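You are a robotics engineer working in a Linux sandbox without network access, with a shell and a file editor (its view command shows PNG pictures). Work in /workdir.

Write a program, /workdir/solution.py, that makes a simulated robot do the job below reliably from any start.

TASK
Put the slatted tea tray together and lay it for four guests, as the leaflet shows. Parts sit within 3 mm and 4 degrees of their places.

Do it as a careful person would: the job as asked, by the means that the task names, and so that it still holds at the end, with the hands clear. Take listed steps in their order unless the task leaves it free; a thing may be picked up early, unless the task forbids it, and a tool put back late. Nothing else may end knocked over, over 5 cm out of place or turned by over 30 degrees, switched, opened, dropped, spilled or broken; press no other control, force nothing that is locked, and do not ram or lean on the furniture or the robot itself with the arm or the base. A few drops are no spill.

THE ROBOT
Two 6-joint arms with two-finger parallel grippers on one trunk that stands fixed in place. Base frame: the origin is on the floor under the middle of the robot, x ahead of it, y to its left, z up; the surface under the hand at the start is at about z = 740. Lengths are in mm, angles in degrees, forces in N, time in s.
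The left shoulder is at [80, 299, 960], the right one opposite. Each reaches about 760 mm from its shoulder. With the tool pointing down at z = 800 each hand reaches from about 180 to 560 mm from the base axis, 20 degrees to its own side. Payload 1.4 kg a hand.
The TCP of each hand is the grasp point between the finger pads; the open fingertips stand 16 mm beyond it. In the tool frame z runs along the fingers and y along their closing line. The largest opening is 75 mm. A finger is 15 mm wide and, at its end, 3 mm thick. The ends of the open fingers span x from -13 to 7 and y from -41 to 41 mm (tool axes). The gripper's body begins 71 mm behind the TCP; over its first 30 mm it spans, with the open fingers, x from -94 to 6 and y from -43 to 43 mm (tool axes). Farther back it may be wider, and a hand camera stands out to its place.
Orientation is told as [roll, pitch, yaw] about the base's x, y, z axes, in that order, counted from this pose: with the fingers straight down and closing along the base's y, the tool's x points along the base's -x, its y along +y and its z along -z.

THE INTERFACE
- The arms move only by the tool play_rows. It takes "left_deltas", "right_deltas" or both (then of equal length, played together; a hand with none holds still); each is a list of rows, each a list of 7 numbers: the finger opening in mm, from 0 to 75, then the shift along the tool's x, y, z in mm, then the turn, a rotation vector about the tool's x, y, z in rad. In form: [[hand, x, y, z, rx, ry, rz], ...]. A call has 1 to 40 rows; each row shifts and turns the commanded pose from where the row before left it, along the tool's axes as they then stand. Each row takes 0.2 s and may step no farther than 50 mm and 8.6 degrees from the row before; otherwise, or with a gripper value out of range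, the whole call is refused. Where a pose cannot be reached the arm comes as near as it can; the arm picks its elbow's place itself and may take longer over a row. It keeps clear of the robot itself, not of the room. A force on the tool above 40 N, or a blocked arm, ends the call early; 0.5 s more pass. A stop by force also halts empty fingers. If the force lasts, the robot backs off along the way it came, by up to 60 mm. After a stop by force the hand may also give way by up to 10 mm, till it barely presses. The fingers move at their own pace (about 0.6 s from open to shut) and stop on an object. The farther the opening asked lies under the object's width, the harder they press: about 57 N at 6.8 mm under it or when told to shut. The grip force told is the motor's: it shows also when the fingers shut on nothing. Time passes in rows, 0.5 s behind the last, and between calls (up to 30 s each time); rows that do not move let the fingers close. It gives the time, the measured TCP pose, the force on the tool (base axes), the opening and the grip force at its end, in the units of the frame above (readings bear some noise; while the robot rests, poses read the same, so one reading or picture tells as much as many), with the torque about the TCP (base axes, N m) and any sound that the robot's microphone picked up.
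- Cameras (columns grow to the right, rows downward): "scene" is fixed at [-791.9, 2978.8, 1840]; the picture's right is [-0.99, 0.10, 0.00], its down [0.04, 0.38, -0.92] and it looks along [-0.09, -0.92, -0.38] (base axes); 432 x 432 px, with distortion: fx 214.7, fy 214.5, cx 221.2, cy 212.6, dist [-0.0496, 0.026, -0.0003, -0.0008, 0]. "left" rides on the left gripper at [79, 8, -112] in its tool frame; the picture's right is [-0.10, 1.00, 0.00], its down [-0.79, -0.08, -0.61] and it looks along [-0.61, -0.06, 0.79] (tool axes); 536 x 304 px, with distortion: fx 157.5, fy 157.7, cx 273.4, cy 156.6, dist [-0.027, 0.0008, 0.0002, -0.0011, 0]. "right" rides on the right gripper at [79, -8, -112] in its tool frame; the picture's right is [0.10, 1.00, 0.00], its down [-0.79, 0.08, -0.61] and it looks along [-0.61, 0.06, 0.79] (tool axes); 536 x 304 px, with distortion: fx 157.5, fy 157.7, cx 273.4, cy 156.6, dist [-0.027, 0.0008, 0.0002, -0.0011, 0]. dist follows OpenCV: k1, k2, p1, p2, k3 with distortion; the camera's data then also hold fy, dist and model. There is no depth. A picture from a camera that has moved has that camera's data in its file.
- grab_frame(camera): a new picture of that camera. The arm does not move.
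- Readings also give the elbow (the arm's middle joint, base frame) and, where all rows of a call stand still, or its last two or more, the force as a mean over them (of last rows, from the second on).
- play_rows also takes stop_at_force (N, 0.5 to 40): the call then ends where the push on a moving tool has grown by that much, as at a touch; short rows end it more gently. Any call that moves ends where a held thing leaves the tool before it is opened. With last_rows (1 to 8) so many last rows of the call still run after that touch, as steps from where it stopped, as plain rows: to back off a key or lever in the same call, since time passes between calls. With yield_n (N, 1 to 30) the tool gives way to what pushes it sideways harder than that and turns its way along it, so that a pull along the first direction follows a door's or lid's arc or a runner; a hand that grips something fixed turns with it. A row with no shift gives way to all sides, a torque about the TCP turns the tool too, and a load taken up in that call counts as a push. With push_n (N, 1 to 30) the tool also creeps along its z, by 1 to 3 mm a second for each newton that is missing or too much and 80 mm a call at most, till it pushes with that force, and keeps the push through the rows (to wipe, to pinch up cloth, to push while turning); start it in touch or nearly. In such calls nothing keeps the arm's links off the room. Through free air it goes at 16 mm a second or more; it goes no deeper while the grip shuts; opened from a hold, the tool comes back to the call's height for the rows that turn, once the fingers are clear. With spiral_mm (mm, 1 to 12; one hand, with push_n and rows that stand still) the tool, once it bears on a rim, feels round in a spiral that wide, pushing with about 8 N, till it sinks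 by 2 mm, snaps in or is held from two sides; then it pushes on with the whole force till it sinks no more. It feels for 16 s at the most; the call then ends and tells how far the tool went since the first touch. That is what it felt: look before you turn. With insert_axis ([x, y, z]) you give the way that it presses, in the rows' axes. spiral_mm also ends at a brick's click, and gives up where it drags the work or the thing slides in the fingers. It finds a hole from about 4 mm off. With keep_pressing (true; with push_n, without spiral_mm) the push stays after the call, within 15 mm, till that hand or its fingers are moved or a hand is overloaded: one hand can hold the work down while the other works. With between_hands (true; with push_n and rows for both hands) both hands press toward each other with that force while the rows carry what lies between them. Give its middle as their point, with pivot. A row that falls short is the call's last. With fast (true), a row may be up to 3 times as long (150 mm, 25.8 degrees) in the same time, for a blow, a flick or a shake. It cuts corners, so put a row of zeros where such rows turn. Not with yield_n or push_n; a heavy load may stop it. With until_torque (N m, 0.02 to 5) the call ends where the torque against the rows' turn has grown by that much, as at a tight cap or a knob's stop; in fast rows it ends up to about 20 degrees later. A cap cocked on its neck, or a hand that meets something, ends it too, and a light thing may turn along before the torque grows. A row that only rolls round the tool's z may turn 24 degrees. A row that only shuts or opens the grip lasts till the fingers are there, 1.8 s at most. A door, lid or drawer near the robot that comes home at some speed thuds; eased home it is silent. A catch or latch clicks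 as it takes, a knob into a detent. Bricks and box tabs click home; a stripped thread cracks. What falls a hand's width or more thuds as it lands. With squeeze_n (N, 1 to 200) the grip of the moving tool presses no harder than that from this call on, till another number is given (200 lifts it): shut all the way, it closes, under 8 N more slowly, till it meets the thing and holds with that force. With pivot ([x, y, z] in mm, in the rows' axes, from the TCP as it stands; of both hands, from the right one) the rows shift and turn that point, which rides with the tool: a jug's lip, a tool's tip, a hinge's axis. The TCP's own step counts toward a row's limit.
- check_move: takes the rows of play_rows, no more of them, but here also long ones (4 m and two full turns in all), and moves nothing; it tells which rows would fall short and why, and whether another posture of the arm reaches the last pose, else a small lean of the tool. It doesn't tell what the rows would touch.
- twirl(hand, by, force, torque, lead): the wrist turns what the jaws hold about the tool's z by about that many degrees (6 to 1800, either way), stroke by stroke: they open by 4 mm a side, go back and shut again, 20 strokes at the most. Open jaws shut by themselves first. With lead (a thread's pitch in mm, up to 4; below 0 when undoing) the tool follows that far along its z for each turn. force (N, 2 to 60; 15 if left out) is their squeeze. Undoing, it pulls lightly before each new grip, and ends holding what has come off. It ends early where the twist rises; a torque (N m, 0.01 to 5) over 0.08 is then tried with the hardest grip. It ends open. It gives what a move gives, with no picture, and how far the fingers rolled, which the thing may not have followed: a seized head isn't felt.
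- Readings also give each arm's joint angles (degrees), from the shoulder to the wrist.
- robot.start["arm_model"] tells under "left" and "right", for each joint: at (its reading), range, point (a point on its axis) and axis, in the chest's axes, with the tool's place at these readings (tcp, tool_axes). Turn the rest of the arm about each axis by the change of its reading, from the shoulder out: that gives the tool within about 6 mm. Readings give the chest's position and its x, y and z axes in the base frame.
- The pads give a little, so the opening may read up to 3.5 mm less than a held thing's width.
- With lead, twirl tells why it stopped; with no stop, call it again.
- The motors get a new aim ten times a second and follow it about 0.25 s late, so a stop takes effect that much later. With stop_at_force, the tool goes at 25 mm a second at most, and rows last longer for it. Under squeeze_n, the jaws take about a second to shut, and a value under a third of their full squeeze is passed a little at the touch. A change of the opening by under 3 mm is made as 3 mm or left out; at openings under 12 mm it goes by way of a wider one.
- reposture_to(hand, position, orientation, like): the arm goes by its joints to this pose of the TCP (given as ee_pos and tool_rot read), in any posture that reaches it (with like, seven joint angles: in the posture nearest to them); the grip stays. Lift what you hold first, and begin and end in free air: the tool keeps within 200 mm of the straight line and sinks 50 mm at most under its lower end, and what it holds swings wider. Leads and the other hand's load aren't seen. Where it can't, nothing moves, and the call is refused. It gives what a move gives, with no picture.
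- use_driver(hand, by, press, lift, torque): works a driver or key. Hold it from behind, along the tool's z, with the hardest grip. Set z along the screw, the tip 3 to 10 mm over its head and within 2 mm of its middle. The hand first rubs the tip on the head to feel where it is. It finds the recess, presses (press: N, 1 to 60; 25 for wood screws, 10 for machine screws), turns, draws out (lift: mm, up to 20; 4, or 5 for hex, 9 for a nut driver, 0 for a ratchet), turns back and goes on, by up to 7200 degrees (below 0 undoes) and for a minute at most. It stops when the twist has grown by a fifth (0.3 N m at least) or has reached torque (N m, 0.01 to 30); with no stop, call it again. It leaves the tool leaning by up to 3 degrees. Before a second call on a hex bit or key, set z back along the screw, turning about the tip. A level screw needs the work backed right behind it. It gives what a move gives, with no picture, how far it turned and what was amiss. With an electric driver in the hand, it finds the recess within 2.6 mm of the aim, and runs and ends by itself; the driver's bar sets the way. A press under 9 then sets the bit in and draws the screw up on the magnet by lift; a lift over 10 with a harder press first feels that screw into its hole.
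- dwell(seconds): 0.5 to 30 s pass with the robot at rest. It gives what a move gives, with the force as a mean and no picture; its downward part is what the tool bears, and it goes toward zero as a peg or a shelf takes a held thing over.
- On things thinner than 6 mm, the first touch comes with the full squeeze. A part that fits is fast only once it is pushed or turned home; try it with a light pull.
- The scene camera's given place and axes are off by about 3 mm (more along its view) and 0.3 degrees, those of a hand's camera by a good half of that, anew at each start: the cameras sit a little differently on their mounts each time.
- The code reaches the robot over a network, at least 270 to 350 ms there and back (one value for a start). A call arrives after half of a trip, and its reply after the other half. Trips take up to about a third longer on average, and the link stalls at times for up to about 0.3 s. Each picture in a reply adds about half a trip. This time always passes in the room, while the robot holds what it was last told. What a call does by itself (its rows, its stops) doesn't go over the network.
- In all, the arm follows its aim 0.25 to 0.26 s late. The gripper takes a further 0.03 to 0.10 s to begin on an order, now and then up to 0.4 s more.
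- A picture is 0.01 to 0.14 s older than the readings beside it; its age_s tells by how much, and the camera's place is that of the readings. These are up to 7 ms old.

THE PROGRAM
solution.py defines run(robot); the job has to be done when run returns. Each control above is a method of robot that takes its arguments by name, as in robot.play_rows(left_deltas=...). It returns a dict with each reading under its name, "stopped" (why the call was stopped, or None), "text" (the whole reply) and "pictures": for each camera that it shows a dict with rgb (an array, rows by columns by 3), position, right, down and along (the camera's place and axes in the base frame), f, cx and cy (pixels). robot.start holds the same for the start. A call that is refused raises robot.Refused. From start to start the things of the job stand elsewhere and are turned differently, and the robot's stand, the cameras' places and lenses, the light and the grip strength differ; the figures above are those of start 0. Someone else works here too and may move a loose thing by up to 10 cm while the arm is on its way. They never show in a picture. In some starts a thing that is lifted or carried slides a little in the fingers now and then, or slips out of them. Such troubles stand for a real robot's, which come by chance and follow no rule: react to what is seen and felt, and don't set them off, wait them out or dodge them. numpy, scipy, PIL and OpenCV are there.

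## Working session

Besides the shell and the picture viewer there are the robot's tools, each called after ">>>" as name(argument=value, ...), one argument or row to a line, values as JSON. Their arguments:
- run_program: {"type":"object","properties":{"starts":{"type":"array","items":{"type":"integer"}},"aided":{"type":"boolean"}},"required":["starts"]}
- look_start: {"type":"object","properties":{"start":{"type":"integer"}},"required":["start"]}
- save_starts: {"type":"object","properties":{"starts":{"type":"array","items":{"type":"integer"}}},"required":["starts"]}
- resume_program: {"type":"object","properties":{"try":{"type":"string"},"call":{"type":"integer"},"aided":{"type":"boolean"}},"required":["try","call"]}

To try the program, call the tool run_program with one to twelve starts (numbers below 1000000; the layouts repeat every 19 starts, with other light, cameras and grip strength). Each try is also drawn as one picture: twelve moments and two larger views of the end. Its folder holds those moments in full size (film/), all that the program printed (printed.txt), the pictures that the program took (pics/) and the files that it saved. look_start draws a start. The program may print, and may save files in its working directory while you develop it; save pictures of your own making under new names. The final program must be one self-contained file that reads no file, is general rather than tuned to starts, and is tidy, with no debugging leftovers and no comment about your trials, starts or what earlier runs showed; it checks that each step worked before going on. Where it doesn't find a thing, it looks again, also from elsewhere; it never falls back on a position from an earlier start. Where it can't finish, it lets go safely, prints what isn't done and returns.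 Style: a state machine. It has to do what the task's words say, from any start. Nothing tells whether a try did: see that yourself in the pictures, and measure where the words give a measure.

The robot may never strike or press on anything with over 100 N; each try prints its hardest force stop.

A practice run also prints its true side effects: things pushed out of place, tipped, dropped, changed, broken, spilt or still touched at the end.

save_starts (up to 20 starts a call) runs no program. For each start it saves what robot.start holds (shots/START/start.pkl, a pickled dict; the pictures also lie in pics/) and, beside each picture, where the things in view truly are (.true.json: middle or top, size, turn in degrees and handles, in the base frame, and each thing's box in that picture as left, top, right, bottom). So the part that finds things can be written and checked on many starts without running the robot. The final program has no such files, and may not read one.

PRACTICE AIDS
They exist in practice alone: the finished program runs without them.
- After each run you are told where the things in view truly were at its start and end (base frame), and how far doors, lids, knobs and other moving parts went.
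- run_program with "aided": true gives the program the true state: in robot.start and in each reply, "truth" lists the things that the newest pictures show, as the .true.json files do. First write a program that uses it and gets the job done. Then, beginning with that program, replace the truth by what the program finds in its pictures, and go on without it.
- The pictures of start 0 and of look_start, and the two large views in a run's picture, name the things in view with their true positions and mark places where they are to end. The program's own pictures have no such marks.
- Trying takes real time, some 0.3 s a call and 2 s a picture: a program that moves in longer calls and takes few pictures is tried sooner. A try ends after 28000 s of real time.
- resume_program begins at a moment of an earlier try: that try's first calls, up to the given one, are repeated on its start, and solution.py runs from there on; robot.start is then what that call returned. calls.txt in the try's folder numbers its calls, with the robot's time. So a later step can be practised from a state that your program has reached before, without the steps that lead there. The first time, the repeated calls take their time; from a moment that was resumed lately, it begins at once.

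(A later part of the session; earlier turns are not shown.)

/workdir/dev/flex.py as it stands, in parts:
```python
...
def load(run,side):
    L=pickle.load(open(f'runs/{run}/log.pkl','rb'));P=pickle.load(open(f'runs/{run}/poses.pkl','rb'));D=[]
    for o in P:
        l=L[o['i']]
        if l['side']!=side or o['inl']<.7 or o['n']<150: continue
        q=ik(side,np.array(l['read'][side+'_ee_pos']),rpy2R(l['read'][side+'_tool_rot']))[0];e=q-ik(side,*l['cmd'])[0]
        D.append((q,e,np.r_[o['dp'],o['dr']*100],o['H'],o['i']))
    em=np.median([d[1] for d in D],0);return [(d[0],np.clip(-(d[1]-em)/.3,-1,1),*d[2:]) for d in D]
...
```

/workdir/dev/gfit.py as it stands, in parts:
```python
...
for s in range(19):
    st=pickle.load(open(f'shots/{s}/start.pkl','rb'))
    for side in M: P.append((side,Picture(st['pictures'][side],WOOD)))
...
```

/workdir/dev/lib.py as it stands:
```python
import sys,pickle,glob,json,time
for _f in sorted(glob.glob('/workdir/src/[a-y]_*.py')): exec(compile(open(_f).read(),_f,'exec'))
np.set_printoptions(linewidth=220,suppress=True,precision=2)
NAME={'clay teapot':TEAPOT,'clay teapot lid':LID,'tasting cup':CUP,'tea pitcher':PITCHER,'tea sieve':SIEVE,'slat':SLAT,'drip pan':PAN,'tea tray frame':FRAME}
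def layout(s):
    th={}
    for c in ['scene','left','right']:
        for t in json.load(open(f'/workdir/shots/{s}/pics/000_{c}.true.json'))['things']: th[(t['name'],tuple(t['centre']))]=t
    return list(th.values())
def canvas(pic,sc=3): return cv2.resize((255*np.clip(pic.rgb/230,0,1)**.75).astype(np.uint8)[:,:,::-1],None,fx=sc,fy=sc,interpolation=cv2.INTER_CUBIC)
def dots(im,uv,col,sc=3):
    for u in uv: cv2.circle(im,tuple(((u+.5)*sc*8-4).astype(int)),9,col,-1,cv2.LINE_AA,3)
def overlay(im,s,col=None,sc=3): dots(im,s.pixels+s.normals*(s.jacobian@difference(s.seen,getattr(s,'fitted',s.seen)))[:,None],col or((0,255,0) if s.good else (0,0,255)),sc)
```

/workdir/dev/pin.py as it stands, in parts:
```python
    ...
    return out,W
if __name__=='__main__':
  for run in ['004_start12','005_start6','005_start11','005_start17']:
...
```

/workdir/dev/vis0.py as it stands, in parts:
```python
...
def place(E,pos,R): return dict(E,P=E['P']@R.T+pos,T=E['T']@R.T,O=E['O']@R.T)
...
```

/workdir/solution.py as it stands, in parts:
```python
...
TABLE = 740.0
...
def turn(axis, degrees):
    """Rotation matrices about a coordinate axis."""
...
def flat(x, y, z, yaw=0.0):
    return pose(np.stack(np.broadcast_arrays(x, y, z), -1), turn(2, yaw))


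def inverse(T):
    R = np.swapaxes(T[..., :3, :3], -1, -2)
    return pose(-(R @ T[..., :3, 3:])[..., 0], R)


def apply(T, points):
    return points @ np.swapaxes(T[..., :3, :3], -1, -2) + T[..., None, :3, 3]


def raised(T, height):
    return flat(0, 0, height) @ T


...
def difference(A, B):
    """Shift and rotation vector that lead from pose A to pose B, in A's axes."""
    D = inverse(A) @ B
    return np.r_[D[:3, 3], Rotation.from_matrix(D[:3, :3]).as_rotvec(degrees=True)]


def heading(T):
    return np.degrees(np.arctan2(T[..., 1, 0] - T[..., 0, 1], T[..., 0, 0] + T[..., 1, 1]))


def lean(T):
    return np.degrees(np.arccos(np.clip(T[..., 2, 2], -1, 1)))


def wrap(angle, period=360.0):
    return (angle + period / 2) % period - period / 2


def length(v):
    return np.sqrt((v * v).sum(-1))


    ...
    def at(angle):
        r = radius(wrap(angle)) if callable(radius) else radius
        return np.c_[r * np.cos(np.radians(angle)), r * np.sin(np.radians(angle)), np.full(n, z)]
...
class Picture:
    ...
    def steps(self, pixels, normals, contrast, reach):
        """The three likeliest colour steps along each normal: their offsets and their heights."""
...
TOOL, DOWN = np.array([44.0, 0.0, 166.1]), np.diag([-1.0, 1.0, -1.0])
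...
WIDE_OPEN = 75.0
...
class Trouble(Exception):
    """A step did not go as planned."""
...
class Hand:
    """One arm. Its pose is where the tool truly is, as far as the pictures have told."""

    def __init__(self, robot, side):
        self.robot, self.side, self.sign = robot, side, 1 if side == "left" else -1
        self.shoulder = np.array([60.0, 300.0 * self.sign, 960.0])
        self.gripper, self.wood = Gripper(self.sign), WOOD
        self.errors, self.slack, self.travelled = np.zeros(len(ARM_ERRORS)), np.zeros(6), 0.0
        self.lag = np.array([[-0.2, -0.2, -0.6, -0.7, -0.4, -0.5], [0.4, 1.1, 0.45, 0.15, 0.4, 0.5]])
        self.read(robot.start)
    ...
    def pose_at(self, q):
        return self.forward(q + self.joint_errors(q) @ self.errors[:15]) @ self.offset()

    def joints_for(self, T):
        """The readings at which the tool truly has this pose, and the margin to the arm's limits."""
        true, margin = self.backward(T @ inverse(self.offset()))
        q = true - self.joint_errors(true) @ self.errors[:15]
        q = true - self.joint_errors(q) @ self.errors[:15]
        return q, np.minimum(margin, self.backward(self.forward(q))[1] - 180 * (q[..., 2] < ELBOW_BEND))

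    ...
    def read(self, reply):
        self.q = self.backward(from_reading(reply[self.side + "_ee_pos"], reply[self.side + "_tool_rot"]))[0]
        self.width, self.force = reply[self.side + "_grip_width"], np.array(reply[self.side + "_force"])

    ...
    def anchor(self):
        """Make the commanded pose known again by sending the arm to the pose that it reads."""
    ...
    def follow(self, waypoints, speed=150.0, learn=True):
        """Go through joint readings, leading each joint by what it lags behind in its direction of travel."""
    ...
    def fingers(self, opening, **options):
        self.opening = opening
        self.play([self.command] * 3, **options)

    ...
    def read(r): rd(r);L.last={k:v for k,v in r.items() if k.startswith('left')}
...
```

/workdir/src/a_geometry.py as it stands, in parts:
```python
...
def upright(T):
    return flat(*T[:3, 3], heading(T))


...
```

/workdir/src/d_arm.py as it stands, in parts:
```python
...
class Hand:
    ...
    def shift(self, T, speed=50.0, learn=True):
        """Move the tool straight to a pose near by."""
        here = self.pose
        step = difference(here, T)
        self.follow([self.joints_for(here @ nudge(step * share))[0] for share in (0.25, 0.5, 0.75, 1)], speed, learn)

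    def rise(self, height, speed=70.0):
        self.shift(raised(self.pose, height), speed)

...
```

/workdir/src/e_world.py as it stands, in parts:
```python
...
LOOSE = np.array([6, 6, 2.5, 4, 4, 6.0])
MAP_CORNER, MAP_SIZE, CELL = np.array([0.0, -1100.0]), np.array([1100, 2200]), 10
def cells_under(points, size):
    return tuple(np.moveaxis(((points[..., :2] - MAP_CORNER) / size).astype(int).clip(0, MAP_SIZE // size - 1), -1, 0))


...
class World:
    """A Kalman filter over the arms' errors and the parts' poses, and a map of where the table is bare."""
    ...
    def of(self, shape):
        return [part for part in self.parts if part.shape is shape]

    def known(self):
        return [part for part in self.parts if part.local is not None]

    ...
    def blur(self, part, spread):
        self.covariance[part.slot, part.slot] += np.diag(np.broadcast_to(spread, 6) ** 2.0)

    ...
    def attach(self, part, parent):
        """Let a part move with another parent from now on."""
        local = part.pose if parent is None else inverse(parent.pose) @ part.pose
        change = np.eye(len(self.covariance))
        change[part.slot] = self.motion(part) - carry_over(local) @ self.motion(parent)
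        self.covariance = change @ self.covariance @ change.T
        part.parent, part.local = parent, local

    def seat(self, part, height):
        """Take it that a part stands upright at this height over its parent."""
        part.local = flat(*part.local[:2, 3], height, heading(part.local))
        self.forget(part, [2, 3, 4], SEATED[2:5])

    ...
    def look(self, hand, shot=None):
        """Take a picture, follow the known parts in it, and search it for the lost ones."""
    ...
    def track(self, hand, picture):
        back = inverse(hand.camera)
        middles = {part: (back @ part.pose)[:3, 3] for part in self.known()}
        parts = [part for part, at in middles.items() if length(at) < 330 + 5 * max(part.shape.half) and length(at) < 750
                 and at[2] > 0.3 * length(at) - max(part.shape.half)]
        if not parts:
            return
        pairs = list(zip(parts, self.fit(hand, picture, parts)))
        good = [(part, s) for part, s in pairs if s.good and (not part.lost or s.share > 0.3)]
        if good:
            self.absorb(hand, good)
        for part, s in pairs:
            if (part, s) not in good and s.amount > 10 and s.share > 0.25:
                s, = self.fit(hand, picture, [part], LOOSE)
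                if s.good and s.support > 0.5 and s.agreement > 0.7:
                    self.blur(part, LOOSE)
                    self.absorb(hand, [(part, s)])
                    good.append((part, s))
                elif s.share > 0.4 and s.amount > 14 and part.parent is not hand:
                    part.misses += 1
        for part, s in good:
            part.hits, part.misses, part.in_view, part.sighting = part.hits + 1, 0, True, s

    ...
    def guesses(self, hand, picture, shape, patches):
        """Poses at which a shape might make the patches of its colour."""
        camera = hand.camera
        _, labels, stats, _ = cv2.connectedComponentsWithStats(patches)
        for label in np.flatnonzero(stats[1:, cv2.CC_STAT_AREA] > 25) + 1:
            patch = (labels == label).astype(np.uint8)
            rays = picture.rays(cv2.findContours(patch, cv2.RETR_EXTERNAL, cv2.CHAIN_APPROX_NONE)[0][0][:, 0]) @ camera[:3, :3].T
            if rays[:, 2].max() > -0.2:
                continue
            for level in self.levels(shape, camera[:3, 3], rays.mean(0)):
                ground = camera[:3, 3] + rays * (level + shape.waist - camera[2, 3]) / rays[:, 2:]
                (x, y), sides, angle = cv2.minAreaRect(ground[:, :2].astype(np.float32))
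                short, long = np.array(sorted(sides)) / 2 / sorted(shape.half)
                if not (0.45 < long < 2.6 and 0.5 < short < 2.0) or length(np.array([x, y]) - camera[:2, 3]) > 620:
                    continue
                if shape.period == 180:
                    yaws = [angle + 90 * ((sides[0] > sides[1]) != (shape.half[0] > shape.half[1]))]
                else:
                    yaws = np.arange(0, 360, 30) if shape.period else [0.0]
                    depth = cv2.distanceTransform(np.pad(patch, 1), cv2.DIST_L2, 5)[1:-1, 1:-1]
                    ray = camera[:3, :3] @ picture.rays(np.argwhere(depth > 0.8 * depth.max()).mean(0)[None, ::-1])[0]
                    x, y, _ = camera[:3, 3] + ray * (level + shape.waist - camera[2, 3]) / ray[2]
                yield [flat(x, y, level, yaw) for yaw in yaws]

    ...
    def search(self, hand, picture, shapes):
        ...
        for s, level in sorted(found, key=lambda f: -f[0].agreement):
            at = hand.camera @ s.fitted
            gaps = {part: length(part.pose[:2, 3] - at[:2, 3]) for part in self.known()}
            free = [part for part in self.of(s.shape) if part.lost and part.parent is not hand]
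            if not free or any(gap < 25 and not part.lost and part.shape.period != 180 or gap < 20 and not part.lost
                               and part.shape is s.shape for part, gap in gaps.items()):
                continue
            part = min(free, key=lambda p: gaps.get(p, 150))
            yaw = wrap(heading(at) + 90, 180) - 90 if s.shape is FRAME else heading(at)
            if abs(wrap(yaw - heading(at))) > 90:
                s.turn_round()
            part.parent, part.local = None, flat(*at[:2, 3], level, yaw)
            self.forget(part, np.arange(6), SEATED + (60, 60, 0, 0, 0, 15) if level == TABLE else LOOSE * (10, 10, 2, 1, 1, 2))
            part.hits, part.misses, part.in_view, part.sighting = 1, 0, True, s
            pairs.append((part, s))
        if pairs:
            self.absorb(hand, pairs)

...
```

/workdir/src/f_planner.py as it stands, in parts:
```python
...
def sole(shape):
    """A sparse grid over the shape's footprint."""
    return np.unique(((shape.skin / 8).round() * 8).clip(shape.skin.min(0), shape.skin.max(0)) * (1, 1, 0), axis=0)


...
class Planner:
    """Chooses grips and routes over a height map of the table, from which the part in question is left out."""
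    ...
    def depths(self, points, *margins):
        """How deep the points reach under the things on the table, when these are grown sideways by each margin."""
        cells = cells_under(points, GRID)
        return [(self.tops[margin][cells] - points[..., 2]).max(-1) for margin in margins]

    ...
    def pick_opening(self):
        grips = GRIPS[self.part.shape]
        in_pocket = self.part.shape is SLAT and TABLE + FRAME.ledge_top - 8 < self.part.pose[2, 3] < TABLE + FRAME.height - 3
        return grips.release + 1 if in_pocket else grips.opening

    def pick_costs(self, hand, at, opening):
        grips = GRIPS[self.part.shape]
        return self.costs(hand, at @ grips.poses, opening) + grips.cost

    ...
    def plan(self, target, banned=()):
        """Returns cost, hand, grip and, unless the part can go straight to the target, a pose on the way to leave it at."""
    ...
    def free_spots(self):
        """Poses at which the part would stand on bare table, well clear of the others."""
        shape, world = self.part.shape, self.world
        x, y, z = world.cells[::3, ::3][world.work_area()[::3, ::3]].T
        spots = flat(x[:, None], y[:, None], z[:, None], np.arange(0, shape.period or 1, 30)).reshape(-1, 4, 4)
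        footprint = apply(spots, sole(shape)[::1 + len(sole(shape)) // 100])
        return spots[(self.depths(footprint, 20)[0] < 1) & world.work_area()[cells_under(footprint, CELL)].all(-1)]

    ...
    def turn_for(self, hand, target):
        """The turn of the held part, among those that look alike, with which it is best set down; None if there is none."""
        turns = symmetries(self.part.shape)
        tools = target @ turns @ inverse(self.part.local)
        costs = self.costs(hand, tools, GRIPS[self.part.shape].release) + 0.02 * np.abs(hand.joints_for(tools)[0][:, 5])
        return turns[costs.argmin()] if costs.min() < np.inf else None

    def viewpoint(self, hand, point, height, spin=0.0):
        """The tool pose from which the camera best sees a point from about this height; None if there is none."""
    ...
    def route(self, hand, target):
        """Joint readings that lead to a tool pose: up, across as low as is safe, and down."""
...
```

```bash
cd /workdir; python3 - <<'E'
p='/workdir/src/e_world.py';s=open(p).read()
s=s.replace('''            yaw = wrap(heading(at) + 90, 180) - 90 if s.shape is FRAME else heading(at)
            if abs(wrap(yaw - heading(at))) > 90:
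                s.turn_round()
            part.parent, part.local = None, flat(*at[:2, 3], level, yaw)
''','''            part.parent, part.local = None, flat(*at[:2, 3], level, heading(at))
''')
s=s.replace('''                    yaws = [angle + 90 * ((sides[0] > sides[1]) != (shape.half[0] > shape.half[1]))]
''','''                    yaws = [(angle + 90 * ((sides[0] > sides[1]) != (shape.half[0] > shape.half[1]))) % 180 - 180]
''')
s=s.replace('''        """Poses at which a shape might make the patches of its colour."""''','''        """Poses at which a shape might make the patches of its colour; an oblong's y axis points away from the robot."""''')
s=s.replace('''                if s.good and s.support > 0.5 and s.agreement > 0.7:
''','''                if s.good and s.support > 0.5 and s.agreement > 0.7 and (s.share > 0.45 or part.parent is hand):
''')
open(p,'w').write(s)
E
cat > src/g_job.py <<'E'

# --------------------------------------------------------------------------------------------------------------- job

class Goal:
    """A place that the leaflet gives for a part, in the axes of what it sits on. From `entry` above it the way down is
    narrow, and `play` is how closely the part has to be lined up there."""

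    def __init__(self, name, shape, base, place, entry, play):
        self.name, self.shape, self.base, self.place, self.entry, self.play = name, shape, base, place, entry, play
        self.part, self.tries, self.done = None, 0, False

    @property
    def pose(self):
        return self.place if self.base is None else self.base.pose @ self.place

    def misses(self, part):
        """How far a part is off sideways, in height, in turn and in lean."""
        off = inverse(self.pose) @ part.pose
        return length(off[:2, 3]), off[2, 3], abs(wrap(heading(off), self.shape.period)) if self.shape.period else 0.0, lean(off)


def leaflet_steps(world):
    frame, top = world.frame, FRAME.height
    (teapot,), (pitcher,) = world.of(TEAPOT), world.of(PITCHER)
    return [Goal("drip pan", PAN, frame, flat(0, 0, FRAME.floor), 19, 1.2),
            *[Goal(f"slat {i + 1}", SLAT, frame, flat(40 * i - 100, 0, FRAME.ledge_top), 16, 0.7) for i in range(6)],
            Goal("pitcher", PITCHER, frame, flat(60, 35, top, 180), 7, 0.9),
            Goal("teapot", TEAPOT, frame, flat(-60, 35, top), 7, 0.9),
            Goal("sieve", SIEVE, pitcher, flat(0, 0, PITCHER.height - 13), 18, 0.9),
            Goal("lid", LID, teapot, flat(0, 0, TEAPOT.height - 8), 13, 0.8),
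            *[Goal(f"cup {i + 1}", CUP, frame, flat(62 * i - 93, -47, top), 7, 1.0) for i in range(4)]]


class Job:
    """The state machine: each state is a method that returns the next one."""

    def __init__(self, robot):
        self.robot, self.hands = robot, [Hand(robot, "left"), Hand(robot, "right")]
        self.world = World(self.hands)
        self.goals = leaflet_steps(self.world)
        self.hand, self.parked = self.hands[0], set()
        self.goal = self.stop = self.part = self.grip = self.turn = None
        self.banned, self.searches, self.troubles = [], 0, 0

    def run(self):
        state = self.survey
        while state:
            try:
                state = state()
            except Trouble as trouble:
                print(f"{state.__name__}: {trouble}")
                self.troubles += 1
                state = self.recover if self.troubles < 25 else self.give_up if state != self.give_up else None
        undone = [goal.name for goal in self.goals if not goal.done]
        print("Not done: " + ", ".join(undone) if undone else "The tray is laid.")

    # ---- states

    def survey(self):
        for hand in self.hands:
            hand.anchor()
            self.world.look(hand, self.robot.start["pictures"][hand.side])
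        for hand in self.hands:
            self.sweep(hand, 480, (-40, -5, 30, 65))
        return self.choose

    def choose(self):
        """Take the first step that is not done, and the part for it that is easiest to get."""
        goal = next((goal for goal in self.goals if not goal.done), None)
        if goal is None:
            return self.inspect
        if goal is not self.goal:
            self.goal, self.banned, self.searches = goal, [], 0
        if goal.tries > 7:
            return self.give_up
        taken = [other.part for other in self.goals if other is not goal]
        parts = [goal.part] if goal.part else [part for part in self.world.of(goal.shape) if part not in taken]
        parts = [part for part in parts if not part.lost]
        if goal.base.lost or not parts:
            return self.search
        plans = {part: Planner(self.world, part).plan(goal.pose, self.banned) for part in parts}
        self.part = min(plans, key=lambda part: plans[part][0] - 1000 * (part.pose[2, 3] > TABLE + 5))
        cost, self.hand, self.grip, spot = plans[self.part]
        if cost == np.inf:
            print(f"no way to take a {goal.shape.name} to its place")
            return self.search
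        self.stop = goal if spot is None else Goal("table", goal.shape, None, spot, 8, 3.0)
        return self.reach

    def search(self):
        """Look round again, from other places each time."""
        self.searches += 1
        if self.searches > 5:
            return self.give_up
        lost = [part for part in self.world.parts if part.lost and part.shape in (self.goal.shape, self.goal.base.shape)]
        for part in lost:
            for spin in (0, 50, -50) if part.local is not None else ():
                if part.lost:
                    self.view(part.pose[:3, 3], 230, spin)
        for hand in self.hands:
            if any(part.lost for part in lost) or not lost:
                self.sweep(hand, (330, 620, 230)[self.searches % 3], np.arange(-70, 95, 32) + 5 * self.searches)
        return self.choose

    def reach(self):
        """Bring the open hand over the part and make sure that the part is still there."""
        hand, part, grips = self.hand, self.part, GRIPS[self.part.shape]
        self.use(hand)
        planned, planner = part.pose, Planner(self.world)
        hand.opening = Planner(self.world, part).pick_opening()
        hand.follow(planner.route(hand, raised(self.grasp_pose(), grips.entry + 40)))
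        for _ in range(2):
            self.world.look(hand)
            if part.in_view or part.lost:
                break
            hand.rise(25)
        else:
            part.misses += 1
        change = inverse(planned) @ part.pose
        if part.lost or length(change[:2, 3]) > 15 or part.shape.period and abs(wrap(heading(change))) > 15:
            return self.choose
        if Planner(self.world, part).pick_costs(hand, upright(part.pose), hand.opening)[self.grip] == np.inf:
            self.banned.append((hand, self.grip))
            return self.choose if len(self.banned) < 20 else self.give_up
        return self.grasp

    def grasp(self):
        hand, part, grips = self.hand, self.part, GRIPS[self.part.shape]
        for height, play in ((grips.entry, 1.5), (0, 1.5)):
            if not self.line_up(lambda: raised(self.grasp_pose(), height), play, 4):
                raise Trouble(f"the {part.shape.name} is not where it was")
        self.goal.tries += self.stop is self.goal
        hand.fingers(0, squeeze_n=grips.squeeze)
        if not self.holds():
            self.banned.append((hand, self.grip))
            raise Trouble(f"the fingers closed to {hand.width} mm on the {part.shape.name}")
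        self.world.attach(part, hand)
        self.world.blur(part, (1.5, 1.5, 0.7, 1, 1, 2))
        self.goal.part = part
        hand.rise(max(35, self.goal.entry + 15), 40)
        return self.carry

    def carry(self):
        hand, part, stop = self.hand, self.part, self.stop
        self.world.look(hand)
        if not self.holds():
            raise Trouble(f"the {part.shape.name} has left the fingers")
        planner = Planner(self.world, part)
        self.turn = planner.turn_for(hand, stop.pose)
        if self.turn is None:
            return self.put_aside
        hand.follow(planner.route(hand, raised(self.place_pose(), stop.entry + (32 if part.shape is PAN else 18))), 110)
        self.world.blur(part, (1, 0.3, 1, 0.5, 2, 0.5))
        self.world.look(hand)
        if stop.base and stop.base.lost:
            return self.put_aside
        return self.set_down

    def put_aside(self):
        """Find a spot on the table for a held part that cannot go to its place as it is held."""
        planner = Planner(self.world, self.part)
        spots = planner.free_spots()
        costs = planner.costs(self.hand, spots @ inverse(self.part.local), GRIPS[self.part.shape].release)
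        if not len(spots) or costs.min() == np.inf:
            return self.give_up
        spot = spots[np.argmin(costs + 0.03 * length(spots[:, :2, 3] - self.part.pose[:2, 3]))]
        self.stop = Goal("table", self.part.shape, None, spot, 8, 3.0)
        return self.carry

    def set_down(self):
        """Line the part up just over its place and lower it, until it is seen to sit there."""
        hand, part, stop = self.hand, self.part, self.stop
        for attempt in range(7):
            self.line_up(lambda: raised(self.place_pose(), stop.entry), stop.play, 6)
            if not self.holds():
                raise Trouble(f"the {part.shape.name} has left the fingers")
            hand.shift(raised(self.place_pose(), -3), 14, learn=False)
            self.world.look(hand)
            if stop.entry > 10 and stop.misses(part)[1] > 2.5:
                self.feel_in()
            aside, above, turned, _ = stop.misses(part)
            if above < 2.5 and aside < max(stop.play, 1.3) + 0.15 * attempt + (stop.entry > 10) and turned < 1.5 + stop.play:
                return self.let_go
            hand.rise(stop.entry + 6, 30)
            self.world.look(hand)
        self.banned.append((hand, self.grip))
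        return self.put_aside if stop.base else self.let_go

    def let_go(self):
        hand, part, stop, grips = self.hand, self.part, self.stop, GRIPS[self.part.shape]
        self.world.attach(part, stop.base)
        self.world.blur(part, (0.8, 0.8, 1.5, 1.5, 1.5, 1))
        if part.shape is not SLAT or stop.base is None:
            self.world.seat(part, stop.place[2, 3])
        hand.fingers(grips.release)
        hand.rise(grips.entry + 8, 30)
        return self.check

    def check(self):
        """Look at the part that was let go, from two heights."""
        hand, part, stop = self.hand, self.part, self.stop
        hand.opening = WIDE_OPEN
        for height in (10, 35):
            hand.rise(height)
            self.world.look(hand)
        if stop is self.goal:
            stop.done = self.sits(stop, 2.0)
            if stop.done and part.shape is SLAT:
                self.world.seat(part, stop.place[2, 3])
        return self.choose

    def inspect(self):
        """Look the finished tray over, and go back to whatever has shifted."""
        for x in (-50, 50):
            self.view(apply(self.world.frame.pose, np.array([[x, 0, FRAME.height]]))[0], 220)
        for goal in self.goals:
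            goal.done = goal.shape in (PAN, SLAT) or self.sits(goal, 2.6)
        return self.finish if all(goal.done for goal in self.goals) else self.choose

    def finish(self):
        for hand in self.hands:
            self.park(hand)

    def recover(self):
        """After trouble: carry on with a part that is still held, or else open the hand, back off and look again."""
        hand, part = self.hand, self.part
        if part and part.parent is hand:
            if self.holds():
                self.world.blur(part, LOOSE / 2)
                hand.rise(20, 30)
                return self.carry
            self.world.attach(part, None)
            part.misses += 1
        if hand.opening < WIDE_OPEN:
            hand.fingers(GRIPS[part.shape].opening if hand.opening == 0 else hand.opening)
        hand.rise(max(0, min(70, TABLE + 200 - hand.pose[2, 3])), 40)
        hand.opening = WIDE_OPEN
        self.world.look(hand)
        return self.choose

    def give_up(self):
        """Set down what is held, open the hand and move clear."""
        hand, part = self.hand, self.part
        if part and part.parent is hand:
            gap = -Planner(self.world, part).depths(apply(part.pose, sole(part.shape)), 0)[0]
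            hand.shift(raised(hand.pose, -gap - 1), 25, learn=False)
            self.world.attach(part, None)
            hand.fingers(GRIPS[part.shape].release)
            hand.rise(GRIPS[part.shape].entry + 20, 30)
        return self.finish

    # ---- what the states are made of

    def grasp_pose(self):
        return upright(self.part.pose) @ GRIPS[self.part.shape].poses[self.grip]

    def place_pose(self):
        return self.stop.pose @ self.turn @ inverse(self.part.local)

    def holds(self):
        return -6 < self.hand.width - GRIPS[self.part.shape].width < 3.5 and self.hand.width > 2

    def sits(self, goal, within):
        aside, above, turned, leaning = goal.misses(goal.part)
        within += 0.2 * (goal.tries - 1)
        return not goal.part.lost and aside < within and turned < within + 0.5 and above < 3 and leaning < 4

    def line_up(self, target, play, tries):
        """Move to a pose that the pictures keep correcting; each correction is made on a short way down from above,
        since the joints stick in very small steps. Returns whether the part stayed in its place."""
        hand, first = self.hand, target()
        for attempt in range(tries):
            if attempt:
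                hand.shift(raised(target(), 8), 40, learn=False)
            hand.shift(target(), 25 if attempt else 40)
            self.world.look(hand)
            if self.part.lost or length(target()[:3, 3] - first[:3, 3]) > 12:
                return False
            off = target() @ inverse(hand.pose)
            ends = apply(hand.pose, np.zeros((1, 3))) if self.part.parent is not hand else apply(self.part.pose, sole(self.part.shape))
            if length((apply(off, ends) - ends)[:, :2]).max() < play and abs((apply(off, ends) - ends)[:, 2].mean()) < 2:
                break
        return True

    def feel_in(self):
        """Slide a part that has caught on an edge round its place, bearing lightly on it, so that it drops in."""
        hand, angle = self.hand, np.radians(np.arange(0, 720, 45))
        radius = 3.5 * np.sin(angle / 4) ** 0.5
        way = [flat(r * np.cos(a), r * np.sin(a), -5) @ self.place_pose() for r, a in zip(radius, angle)]
        hand.follow(hand.joints_for(np.array(way + [raised(self.place_pose(), -3)]))[0], 10, learn=False)
        self.world.blur(self.part, (0.7, 0.3, 0.7, 0.5, 2, 0.5))
        self.world.blur(self.stop.base, (1, 1, 0, 0, 0, 0.5))
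        self.world.look(hand)

    def use(self, hand):
        """Make room for one arm by parking the other."""
        for other in self.hands:
            if other is not hand:
                self.park(other)
        self.hand = hand
        self.parked.discard(hand)

    def park(self, hand):
        if hand not in self.parked:
            self.hand, hand.opening = hand, WIDE_OPEN
            hand.follow(Planner(self.world).route(hand, flat(205, 510 * hand.sign, 1000, 55 * hand.sign) @ pose(R=DOWN)), 200)
            self.parked.add(hand)

    def view(self, point, height, spin=0.0, hands=None):
        """Look at a point with the nearest hand that can."""
        planner = Planner(self.world)
        for hand in hands or sorted(self.hands, key=lambda hand: length(point - hand.shoulder)):
            tool = planner.viewpoint(hand, point, height, spin)
            if tool is not None:
                self.use(hand)
                hand.opening = WIDE_OPEN
                hand.follow(planner.route(hand, tool), 200)
                return self.world.look(hand)

    def sweep(self, hand, radius, bearings):
        for bearing in bearings:
            self.view(turn(2, hand.sign * bearing) @ (radius, 0, TABLE - hand.shoulder[2]) + hand.shoulder, 330, hands=[hand])


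def run(robot):
    Job(robot).run()
E
cat > src/z_dev.py <<'E'


# ---- dev hooks
import pickle, time as _time, traceback
np.set_printoptions(linewidth=220, suppress=True, precision=1)
_NAME={'clay teapot':TEAPOT,'clay teapot lid':LID,'tasting cup':CUP,'tea pitcher':PITCHER,'tea sieve':SIEVE,'slat':SLAT,'drip pan':PAN,'tea tray frame':FRAME}
class _Rec:
    def __init__(s,robot): s.r=robot;s.Refused=robot.Refused;s.start=robot.start;s.log=[];s.n=0;s.truth=robot.start.get('truth');s.t=0
    def __getattr__(s,name):
        def call(**k):
            try: o=getattr(s.r,name)(**k)
            except s.Refused as e: s.log.append((name,k,str(e)));print('   REFUSED',name,e);raise
            s.n+=1;s.t=o.get('time',s.t)
            if name=='grab_frame': s.truth=o.get('truth')
            s.log.append((name,k,{a:({c:{x:y for x,y in p.items() if x!='rgb'} for c,p in b.items()} if a=='pictures' else b) for a,b in o.items()}))
            extra=[l for l in o['text'].split('\n') if not l.startswith(('time','left_','right_','chest'))] if name!='grab_frame' else []
            if extra: print('   TEXT',s.n,extra)
            return o
        return call
def _truth_of(rec,part,ref=None):
    ts=[t for t in rec.truth or [] if _NAME.get(t['name']) is part.shape]
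    if not ts or part.local is None: return None
    t=min(ts,key=lambda t:length(np.array(t['centre'][:2])-part.pose[:2,3]))
    return t if length(np.array(t['centre'][:2])-part.pose[:2,3])<35 else None
def _rel(rec,job):
    p,st=job.part,job.stop
    if p is None or st is None or p.local is None: return ''
    off=inverse(st.pose)@p.pose;s=''
    if length(off[:2,3])<30:
        s=f" est {off[:3,3]} yaw {wrap(heading(off),p.shape.period or 1e-9):.1f} lean {lean(off):.1f}"
        t,b=_truth_of(rec,p),st.base and _truth_of(rec,st.base)
        if t and b:
            by=b['yaw']+(180 if st.base.shape is FRAME and abs(wrap(b['yaw']-heading(st.base.pose)))>90 else 0)
            o=inverse(flat(*b['centre'][:2],b['centre'][2]-st.base.shape.height/2,by)@st.place)@flat(*t['centre'][:2],t['centre'][2]-p.shape.height/2,t['yaw'])
            s+=f" TRUE {o[:3,3]} yaw {wrap(heading(o),p.shape.period or 1e-9):.1f} tilt {t.get('tilt')}"
    if job.hand and job.grip is not None and p.parent is not job.hand:
        d=difference(job.hand.pose,job.grasp_pose()) if job.grip<len(GRIPS[p.shape].poses) else None
        if d is not None and length(d[:3])<120 and job._state in('reach','grasp'): s+=f" grasp {d}"
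    if p.parent is job.hand and job.grip<len(GRIPS[p.shape].poses): s+=f" inhand {difference(GRIPS[p.shape].poses[job.grip],inverse(p.local))}"
    return s
def run(robot):
    rec=_Rec(robot);job=Job(rec);job._state='';looks=[];look=job.world.look
    def logged(hand,shot=None):
        t0=_time.time();pic=look(hand,shot);W=job.world;p=job.part
        looks.append(dict(n=0 if shot else rec.n,side=hand.side,state=job._state,cam=hand.camera,mount=hand.mount,width=hand.width,truth=rec.truth,parts=[(q.shape.name,q.pose,q.in_view,q.lost) for q in W.known()]))
        sg=getattr(p,'sighting',None)
        print(f"   {looks[-1]['n']:4d} {hand.side[0]} see {sum(q.in_view for q in W.parts):2d}{'F' if W.frame.in_view else ' '}",'' if p is None else f"{'P%.2f'%sg.agreement if p.in_view else '--'}",[q.shape.name for q in W.known() if q.lost] or '',_rel(rec,job))
        return pic
    job.world.look=logged
    for name in 'survey choose search reach grasp carry put_aside set_down let_go check inspect finish recover give_up feel_in'.split():
        def wrapped(f=getattr(job,name),name=name):
            job._state=name;info=''
            if name=='reach':
                G=GRIPS[job.part.shape].poses[job.grip];info=f"{job.goal.name} {job.hand.side} at {job.part.pose[:3,3]} tilt {180-lean(G):.0f} to {job.stop.name} {job.stop.pose[:2,3]}"
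            if name in('carry','check'): info=f'width {job.hand.width}'
            if name not in('choose','let_go'): print(f'{rec.t:6.0f}s {name} {info}')
            return f()
        wrapped.__name__=name;setattr(job,name,wrapped)
    try: job.run()
    except Exception: print(traceback.format_exc())
    finally:
        pickle.dump(dict(log=rec.log,looks=looks,start={k:v for k,v in robot.start.items() if k!='pictures'},bare=job.world.bare,white=job.world.white),open('log.pkl','wb'))
        print('SUMMARY',f'troubles {job.troubles}',[(g.name,g.tries) for g in job.goals if g.tries!=1],'undone',[g.name for g in job.goals if not g.done])
E
cat > build.py <<'E'
import glob,sys
files=sorted(glob.glob('/workdir/src/[a-y]_*.py'))+([] if 'final' in sys.argv else ['/workdir/src/z_dev.py'])
open('/workdir/solution.py','w').write('\n'.join(open(f).read().rstrip()+'\n' for f in files))
E
cat > dev/plan.py <<'E'
# plan all layouts offline from the truth
from lib import *
class Fake:
    def __init__(s,st): s.start=st
def setup(s):
    st=pickle.load(open(f'shots/{s}/start.pkl','rb'));H=[Hand(Fake(st),k) for k in('left','right')];W=World(H)
    for t in layout(s):
        if t['name'] in NAME:
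            p=[p for p in W.of(NAME[t['name']]) if p.local is None]
            if p: p[0].local=flat(*t['centre'][:2],740,t['yaw']);W.occupied[cells_under(apply(p[0].pose,p[0].shape.skin),CELL)]=True
    F=apply(inverse(W.frame.pose),W.cells);W.bare[:]=1;m=(F[...,1]>262)&(np.abs(F[...,0])<200);W.bare[m]=0;W.white[m]=1
    return W
if __name__=='__main__':
  for s in [int(a) for a in sys.argv[1:]] or range(19):
    W=setup(s);goals=leaflet_steps(W);taken=[];out=[];t0=time.time()
    for g in goals:
        parts=[p for p in W.of(g.shape) if p not in taken and not p.lost]
        if not parts or g.base.lost: out.append(g.name+':?');continue
        txt=g.name.replace(' ','')[:6]+':'
        for hop in range(3):
            plans={p:Planner(W,p).plan(g.pose) for p in parts};p=min(plans,key=lambda p:plans[p][0]);c,h,k,spot=plans[p]
            if c==np.inf: txt+=f'NONE{p.pose[:2,3]}';break
            G=GRIPS[g.shape].poses[k];txt+=f"{h.side[0]}{np.sign(-G[:3,0][2])*(180-lean(G)):.0f}"+(f"({c:.0f})" if c>15 else '')
            try:
                h.follow=None;h.q=Planner(W).route(h,raised(p.pose@G,GRIPS[g.shape].entry+40))[-1];h.q=h.joints_for(raised(p.pose@G,35))[0]
                p.parent,p.local=h,inverse(G);P=Planner(W,p);T=g.pose if spot is None else spot;S=P.turn_for(h,T);way=P.route(h,raised(T@S@G,g.entry+18));h.q=way[-1];top=h.pose_at(way)[:,2,3].max()-740
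                if top>170: txt+=f'^{top:.0f}'
            except Trouble as e: txt+='ROUTE'
            p.parent,p.local=None,T@S
            if spot is None: break
            txt+='>';parts=[p]
        p.parent,p.local=g.base,g.place;taken.append(p);out.append(txt)
    print(s,f'{time.time()-t0:.0f}s',*out)
E
time python3 dev/plan.py
```

```text
0 3s drippa:l0 slat1:l0 slat2:l0 slat3:l0 slat4:l0 slat5:l-30(55)>l0 slat6:NONE[737. 167.] pitche:r0(30)>l0 teapot:l30(35) sieve:l0 lid:l-10(17) cup1:l0^180 cup2:l10^180 cup3:l30(35)^182 cup 4:?
1 3s drippa:l0 slat1:l0 slat2:l0 slat3:l0 slat4:l0 slat5:l0 slat6:l0 pitche:r0(35)>l0 teapot:l38(55)>l0 sieve:l0 lid:l30(35)^171 cup1:l0^180 cup2:l0^180 cup3:l0^186 cup4:l-10^185
2 2s drippa:l0 slat1:l0 slat2:l0 slat3:l0 slat4:l0 slat5:NONE[243. 313.] slat6:NONE[583.  84.] pitche:l-20(29) teapot:NONE[462. 853.] sieve:l0 lid:l38(50) cup1:l0^180 cup2:l30(35)^191 cup3:l38(55)^183 cup 4:?
3 4s drippa:l38(50) slat1:l20(33) slat2:r0(44)>l10 slat3:r0(39)>l10 slat4:r0 slat5:r0(30)^218 slat6:r-10(34)^196 pitche:r0 teapot:NONE[802. 307.] sieve:r0 lid:l38(52) cup1:r38(50)^180 cup2:r30(35)^181 cup3:NONE[699.   1.] cup4:NONE[ 593. -151.]
4 3s drippa:l0 slat1:l0 slat2:l0 slat3:l0 slat4:l0 slat5:l0 slat6:NONE[609.  63.] pitche:l10(17) teapot:NONE[509. 823.] sieve:l0 lid:l38(50)^175 cup1:l0 cup2:l0^181 cup3:l0(17)^184 cup4:l30(36)^205
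5 6s drippa:l0 slat1:l0 slat2:l0 slat3:l0 slat4:l10 slat5:l10 slat6:r45(65)>l0 pitche:l20(25) teapot:l30(42) sieve:r0(30)>l0 lid:l0 cup1:l0^180 cup2:l0^180 cup3:l45(64)^315 cup4:NONE[600. 232.]
6 4s drippa:l0 slat1:l0 slat2:l0 slat3:l0 slat4:l0 slat5:l10 slat6:r45(71)>l0 pitche:r0(30)>l0 teapot:l30(43) sieve:l0 lid:l0 cup1:l0^180 cup2:l-20(29)^182 cup3:l50(72)>l0^185 cup4:NONE[600. 293.]
7 3s drippa:l0 slat1:l0 slat2:l0 slat3:l0 slat4:l0 slat5:l0 slat6:l38(61)>l0 pitche:r0(30)>l0 teapot:NONE[458. 823.] sieve:l0 lid:l-20(29) cup1:l0^177 cup2:l-10^181 cup3:l30(35)^181 cup 4:?
8 3s drippa:l0 slat1:l0 slat2:l0 slat3:l0 slat4:l0 slat5:l0 slat6:NONE[547. 105.] pitche:l45(64)ROUTE>l-30(35) teapot:l20(20) sieve:l0 lid:l0 cup1:l0 cup2:l0^181 cup3:l45(64)^180 cup4:NONE[529. 314.]
9 3s drippa:l0 slat1:l0 slat2:l0 slat3:l0 slat4:l0 slat5:l-10(16) slat6:NONE[654.  59.] pitche:r0(30)>l0 teapot:l50(68)>l0 sieve:l0 lid:l30(35) cup1:l0^180 cup2:l10^181 cup3:l30(44)^182 cup4:NONE[665. 318.]
10 3s drippa:l0 slat1:l0 slat2:l0 slat3:l0 slat4:l0 slat5:NONE[209.  95.] slat6:NONE[635.  34.] pitche:l0 teapot:l38(56)>l0 sieve:l0 lid:l0 cup1:l0^180 cup2:l-30(44)^186 cup3:NONE[529. 421.] cup4:NONE[528. 318.]
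11 3s drippa:r0 slat1:r0 slat2:r0 slat3:r0 slat4:r0 slat5:r0 slat6:r20(53) pitche:r10(16) teapot:l0(30)>r0 sieve:r0 lid:r0 cup1:r0^180 cup2:r-10(17)^183 cup3:r38(50)^182 cup 4:?
12 4s drippa:l0 slat1:l0 slat2:l0 slat3:l0 slat4:l0 slat5:l0 slat6:l38(67)ROUTE>l0ROUTE pitche:l20(20) teapot:l30(55)>l0 sieve:l38(50)^191 lid:l0 cup1:l0^180 cup2:l10^181 cup3:l45(64)^323 cup 4:?
13 3s drippa:r0 slat1:r0 slat2:r0 slat3:r0 slat4:r0 slat5:r0 slat6:NONE[ 602. -597.] pitche:r0 teapot:l0(30)>r0 sieve:r0 lid:r0 cup1:r0 cup2:r0^181 cup3:r0^186 cup4:r-30(37)^188
14 4s drippa:l0 slat1:l0 slat2:l0 slat3:l0 slat4:l0 slat5:l38(67)>l0 slat6:NONE[590. 176.] pitche:r0(33)>l0 teapot:l30(48)>l0 sieve:l0 lid:NONE[579. 779.] cup1:l0 cup2:l0^181 cup3:l0^182 cup4:l-20(29)^188
15 4s drippa:l0 slat1:l0 slat2:l0 slat3:l0 slat4:l0 slat5:l10 slat6:l38(68)>l0 pitche:r0(31)>l0 teapot:l30(36) sieve:l0 lid:l45(62)^260>l0 cup1:l0^180 cup2:l-20(30)^181 cup3:l-30(43)^191 cup4:l38(55)^185
16 2s drippa:l0 slat1:l0 slat2:l0 slat3:l0 slat4:l0 slat5:l0 slat6:l0(29)ROUTE pitche:l0 teapot:l38(56) sieve:l0 lid:l0 cup1:l0 cup2:NONE[545. 401.] cup3:NONE[526. 314.] cup4:NONE[629. 109.]
17 3s drippa:l0 slat1:l0 slat2:l0 slat3:l0 slat4:l0 slat5:l-10 slat6:NONE[692.  61.] pitche:r0(32)>l0 teapot:l38(57) sieve:l0 lid:l20(24) cup1:l0^179 cup2:l0^181 cup3:l-20(23)^182 cup4:l-30(35)^189
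18 2s drippa:l0 slat1:l0 slat2:l0 slat3:l0 slat4:l0 slat5:NONE[601. 156.] slat6:NONE[681.   2.] pitche:l20(20) teapot:NONE[432. 872.] sieve:r0(30)>l0 lid:l30(35) cup1:l0^180 cup2:l20(20)^182 cup3:l10(37)^182 cup4:NONE[671. 670.]
real	1m2.133s
user	1m2.092s
sys	0m0.568s
```

```bash
cd /workdir; python3 build.py
```

```text
(no output)
```

>>> run_program(
  starts=[1],
  aided=true,
)

```text
start 1: the program ran to its end; ended at 2025 s after 1522 calls; force stops 0; side effects: none; picture: runs/011_start1/film.png
truly, at the start (base frame, mm): drip pan middle [339.0, 600.0, 752.0], turned -2.0 degrees; slat middle [231.0, 61.0, 746.0], turned -6.0 degrees; slat middle [298.0, 110.0, 746.0], turned -1.0 degrees; slat middle [352.0, 71.0, 746.0], turned 5.0 degrees; slat middle [413.0, 79.0, 746.0], turned -2.0 degrees; slat middle [464.0, 75.0, 746.0], turned 0.0 degrees; slat middle [522.0, 92.0, 746.0], turned 175.0 degrees; clay teapot middle [318.0, 859.0, 768.0], turned -161.0 degrees; clay teapot lid middle [448.0, 744.0, 754.0], turned 41.0 degrees; tea pitcher middle [545.0, -111.0, 773.0], turned -35.0 degrees; tea sieve middle [330.0, -109.0, 753.0], turned 169.0 degrees; tasting cup middle [505.0, 387.0, 756.0], turned 121.0 degrees; tasting cup middle [515.0, 544.0, 756.0], turned 67.0 degrees; tasting cup middle [487.0, 309.0, 756.0], turned -19.0 degrees; tasting cup middle [497.0, 227.0, 756.0], turned 38.0 degrees; tea tray frame middle [320.0, 350.0, 764.0], turned -90.0 degrees
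truly, at the end (base frame, mm): drip pan middle [318.0, 351.0, 760.0], turned 90.0 degrees; slat middle [319.0, 450.0, 782.0], turned 90.0 degrees; slat middle [320.0, 371.0, 782.0], turned 90.0 degrees; slat middle [319.0, 411.0, 782.0], turned 90.0 degrees; slat middle [321.0, 291.0, 782.0], turned 90.0 degrees; slat middle [321.0, 251.0, 782.0], turned 90.0 degrees; slat middle [320.0, 331.0, 782.0], turned 90.0 degrees; clay teapot middle [318.0, 859.0, 768.0], turned -161.0 degrees; tea pitcher middle [364.0, 137.0, 773.0], turned 37.0 degrees; tasting cup middle [487.0, 309.0, 756.0], turned -19.0 degrees; tasting cup middle [492.0, 229.0, 756.0], turned 27.0 degrees; tea tray frame middle [320.0, 351.0, 764.0], turned -90.0 degrees; jasmine middle [375.0, -690.0, 758.0], turned -65.0 degrees; oolong middle [305.0, -775.0, 758.0], turned -90.0 degrees
.0, -220.0]"]
   1499 l see  6F P0.85   est [-0.1 -0.2  8.8] yaw 0.1 lean 0.3 inhand [-2.4  0.7  3.9 -6.  18.7 -0.8]
   TEXT 1500 ["left joints allow a turn about the tool's z of: [20.0, -220.0]"]
   1501 l see  6F P0.81   est [ 1.1 -0.5  4.9] yaw -0.2 lean 0.6 inhand [-2.8  0.4  4.1 -5.7 19.3 -0.9]
   TEXT 1502 ["left joints allow a turn about the tool's z of: [20.0, -220.0]"]
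   1503 l see  6F P0.77   est [ 0.  -0.8 17.7] yaw -0.5 lean 0.7 inhand [-3.1  0.2  4.2 -5.4 19.5 -1. ]
   TEXT 1504 ["left joints allow a turn about the tool's z of: [20.0, -220.0]"]
   1505 l see  6F P0.83   est [-0.1 -2.4  8.5] yaw -0.1 lean 0.6 inhand [-3.2  0.1  4.2 -5.3 19.6 -0.9]
   TEXT 1506 ["left joints allow a turn about the tool's z of: [20.0, -220.0]"]
   1507 l see  6F P0.83   est [ 2.8 -1.5  5. ] yaw 0.0 lean 1.1 inhand [-3.4  0.   4.3 -5.1 19.7 -1. ]
   TEXT 1508 ["left joints allow a turn about the tool's z of: [20.0, -220.0]"]
   1509 l see  6F P0.83   est [ 2.8 -2.1 19.9] yaw 0.1 lean 1.1 inhand [-3.3 -0.1  4.4 -4.9 19.9 -0.9]
   TEXT 1510 ["left joints allow a turn about the tool's z of: [20.0, -220.0]"]
   1511 l see  6F P0.81   est [ 0.1 -0.9  8.6] yaw 0.1 lean 0.5 inhand [-3.3 -0.1  4.4 -4.8 20.  -1. ]
   TEXT 1512 ["left joints allow a turn about the tool's z of: [20.0, -220.0]"]
   1513 l see  6F P0.85   est [ 2.2 -2.5  5. ] yaw -0.3 lean 1.2 inhand [-3.3 -0.2  4.5 -4.7 20.3 -1. ]
   TEXT 1514 ["left joints allow a turn about the tool's z of: [20.0, -220.0]"]
   1515 l see  6F P0.81   est [ 0.9 -3.2 17.7] yaw -0.3 lean 0.6 inhand [-3.2 -0.4  4.5 -4.5 20.5 -1. ]
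   TEXT 1516 ["left joints allow a turn about the tool's z of: [20.0, -220.0]"]
   TEXT 1517 ["left joints allow a turn about the tool's z of: [20.0, -220.0]"]
  2014s check width 64.6
   TEXT 1518 ["left joints allow a turn about the tool's z of: [20.0, -220.0]"]
   1519 l see  9F P0.86   est [-0.8 -3.2  0.1] yaw 1.3 lean 0.0
   TEXT 1520 ["left joints allow a turn about the tool's z of: [20.0, -220.0]"]
   1521 l see  9F P0.72   est [-1.  -3.1  0.1] yaw 1.8 lean 0.0
  2017s give_up 
  2017s finish 
   TEXT 1522 ["left joints allow a turn about the tool's z of: [120.0, -120.0]"]
Not done: pitcher, teapot, sieve, lid, cup 1, cup 2, cup 3, cup 4
SUMMARY troubles 5 [('drip pan', 2), ('slat 3', 4), ('slat 4', 2), ('pitcher', 8), ('teapot', 0), ('sieve', 0), ('lid', 0), ('cup 1', 0), ('cup 2', 0), ('cup 3', 0), ('cup 4', 0)] undone ['pitcher', 'teapot', 'sieve', 'lid', 'cup 1', 'cup 2', 'cup 3', 'cup 4']
```

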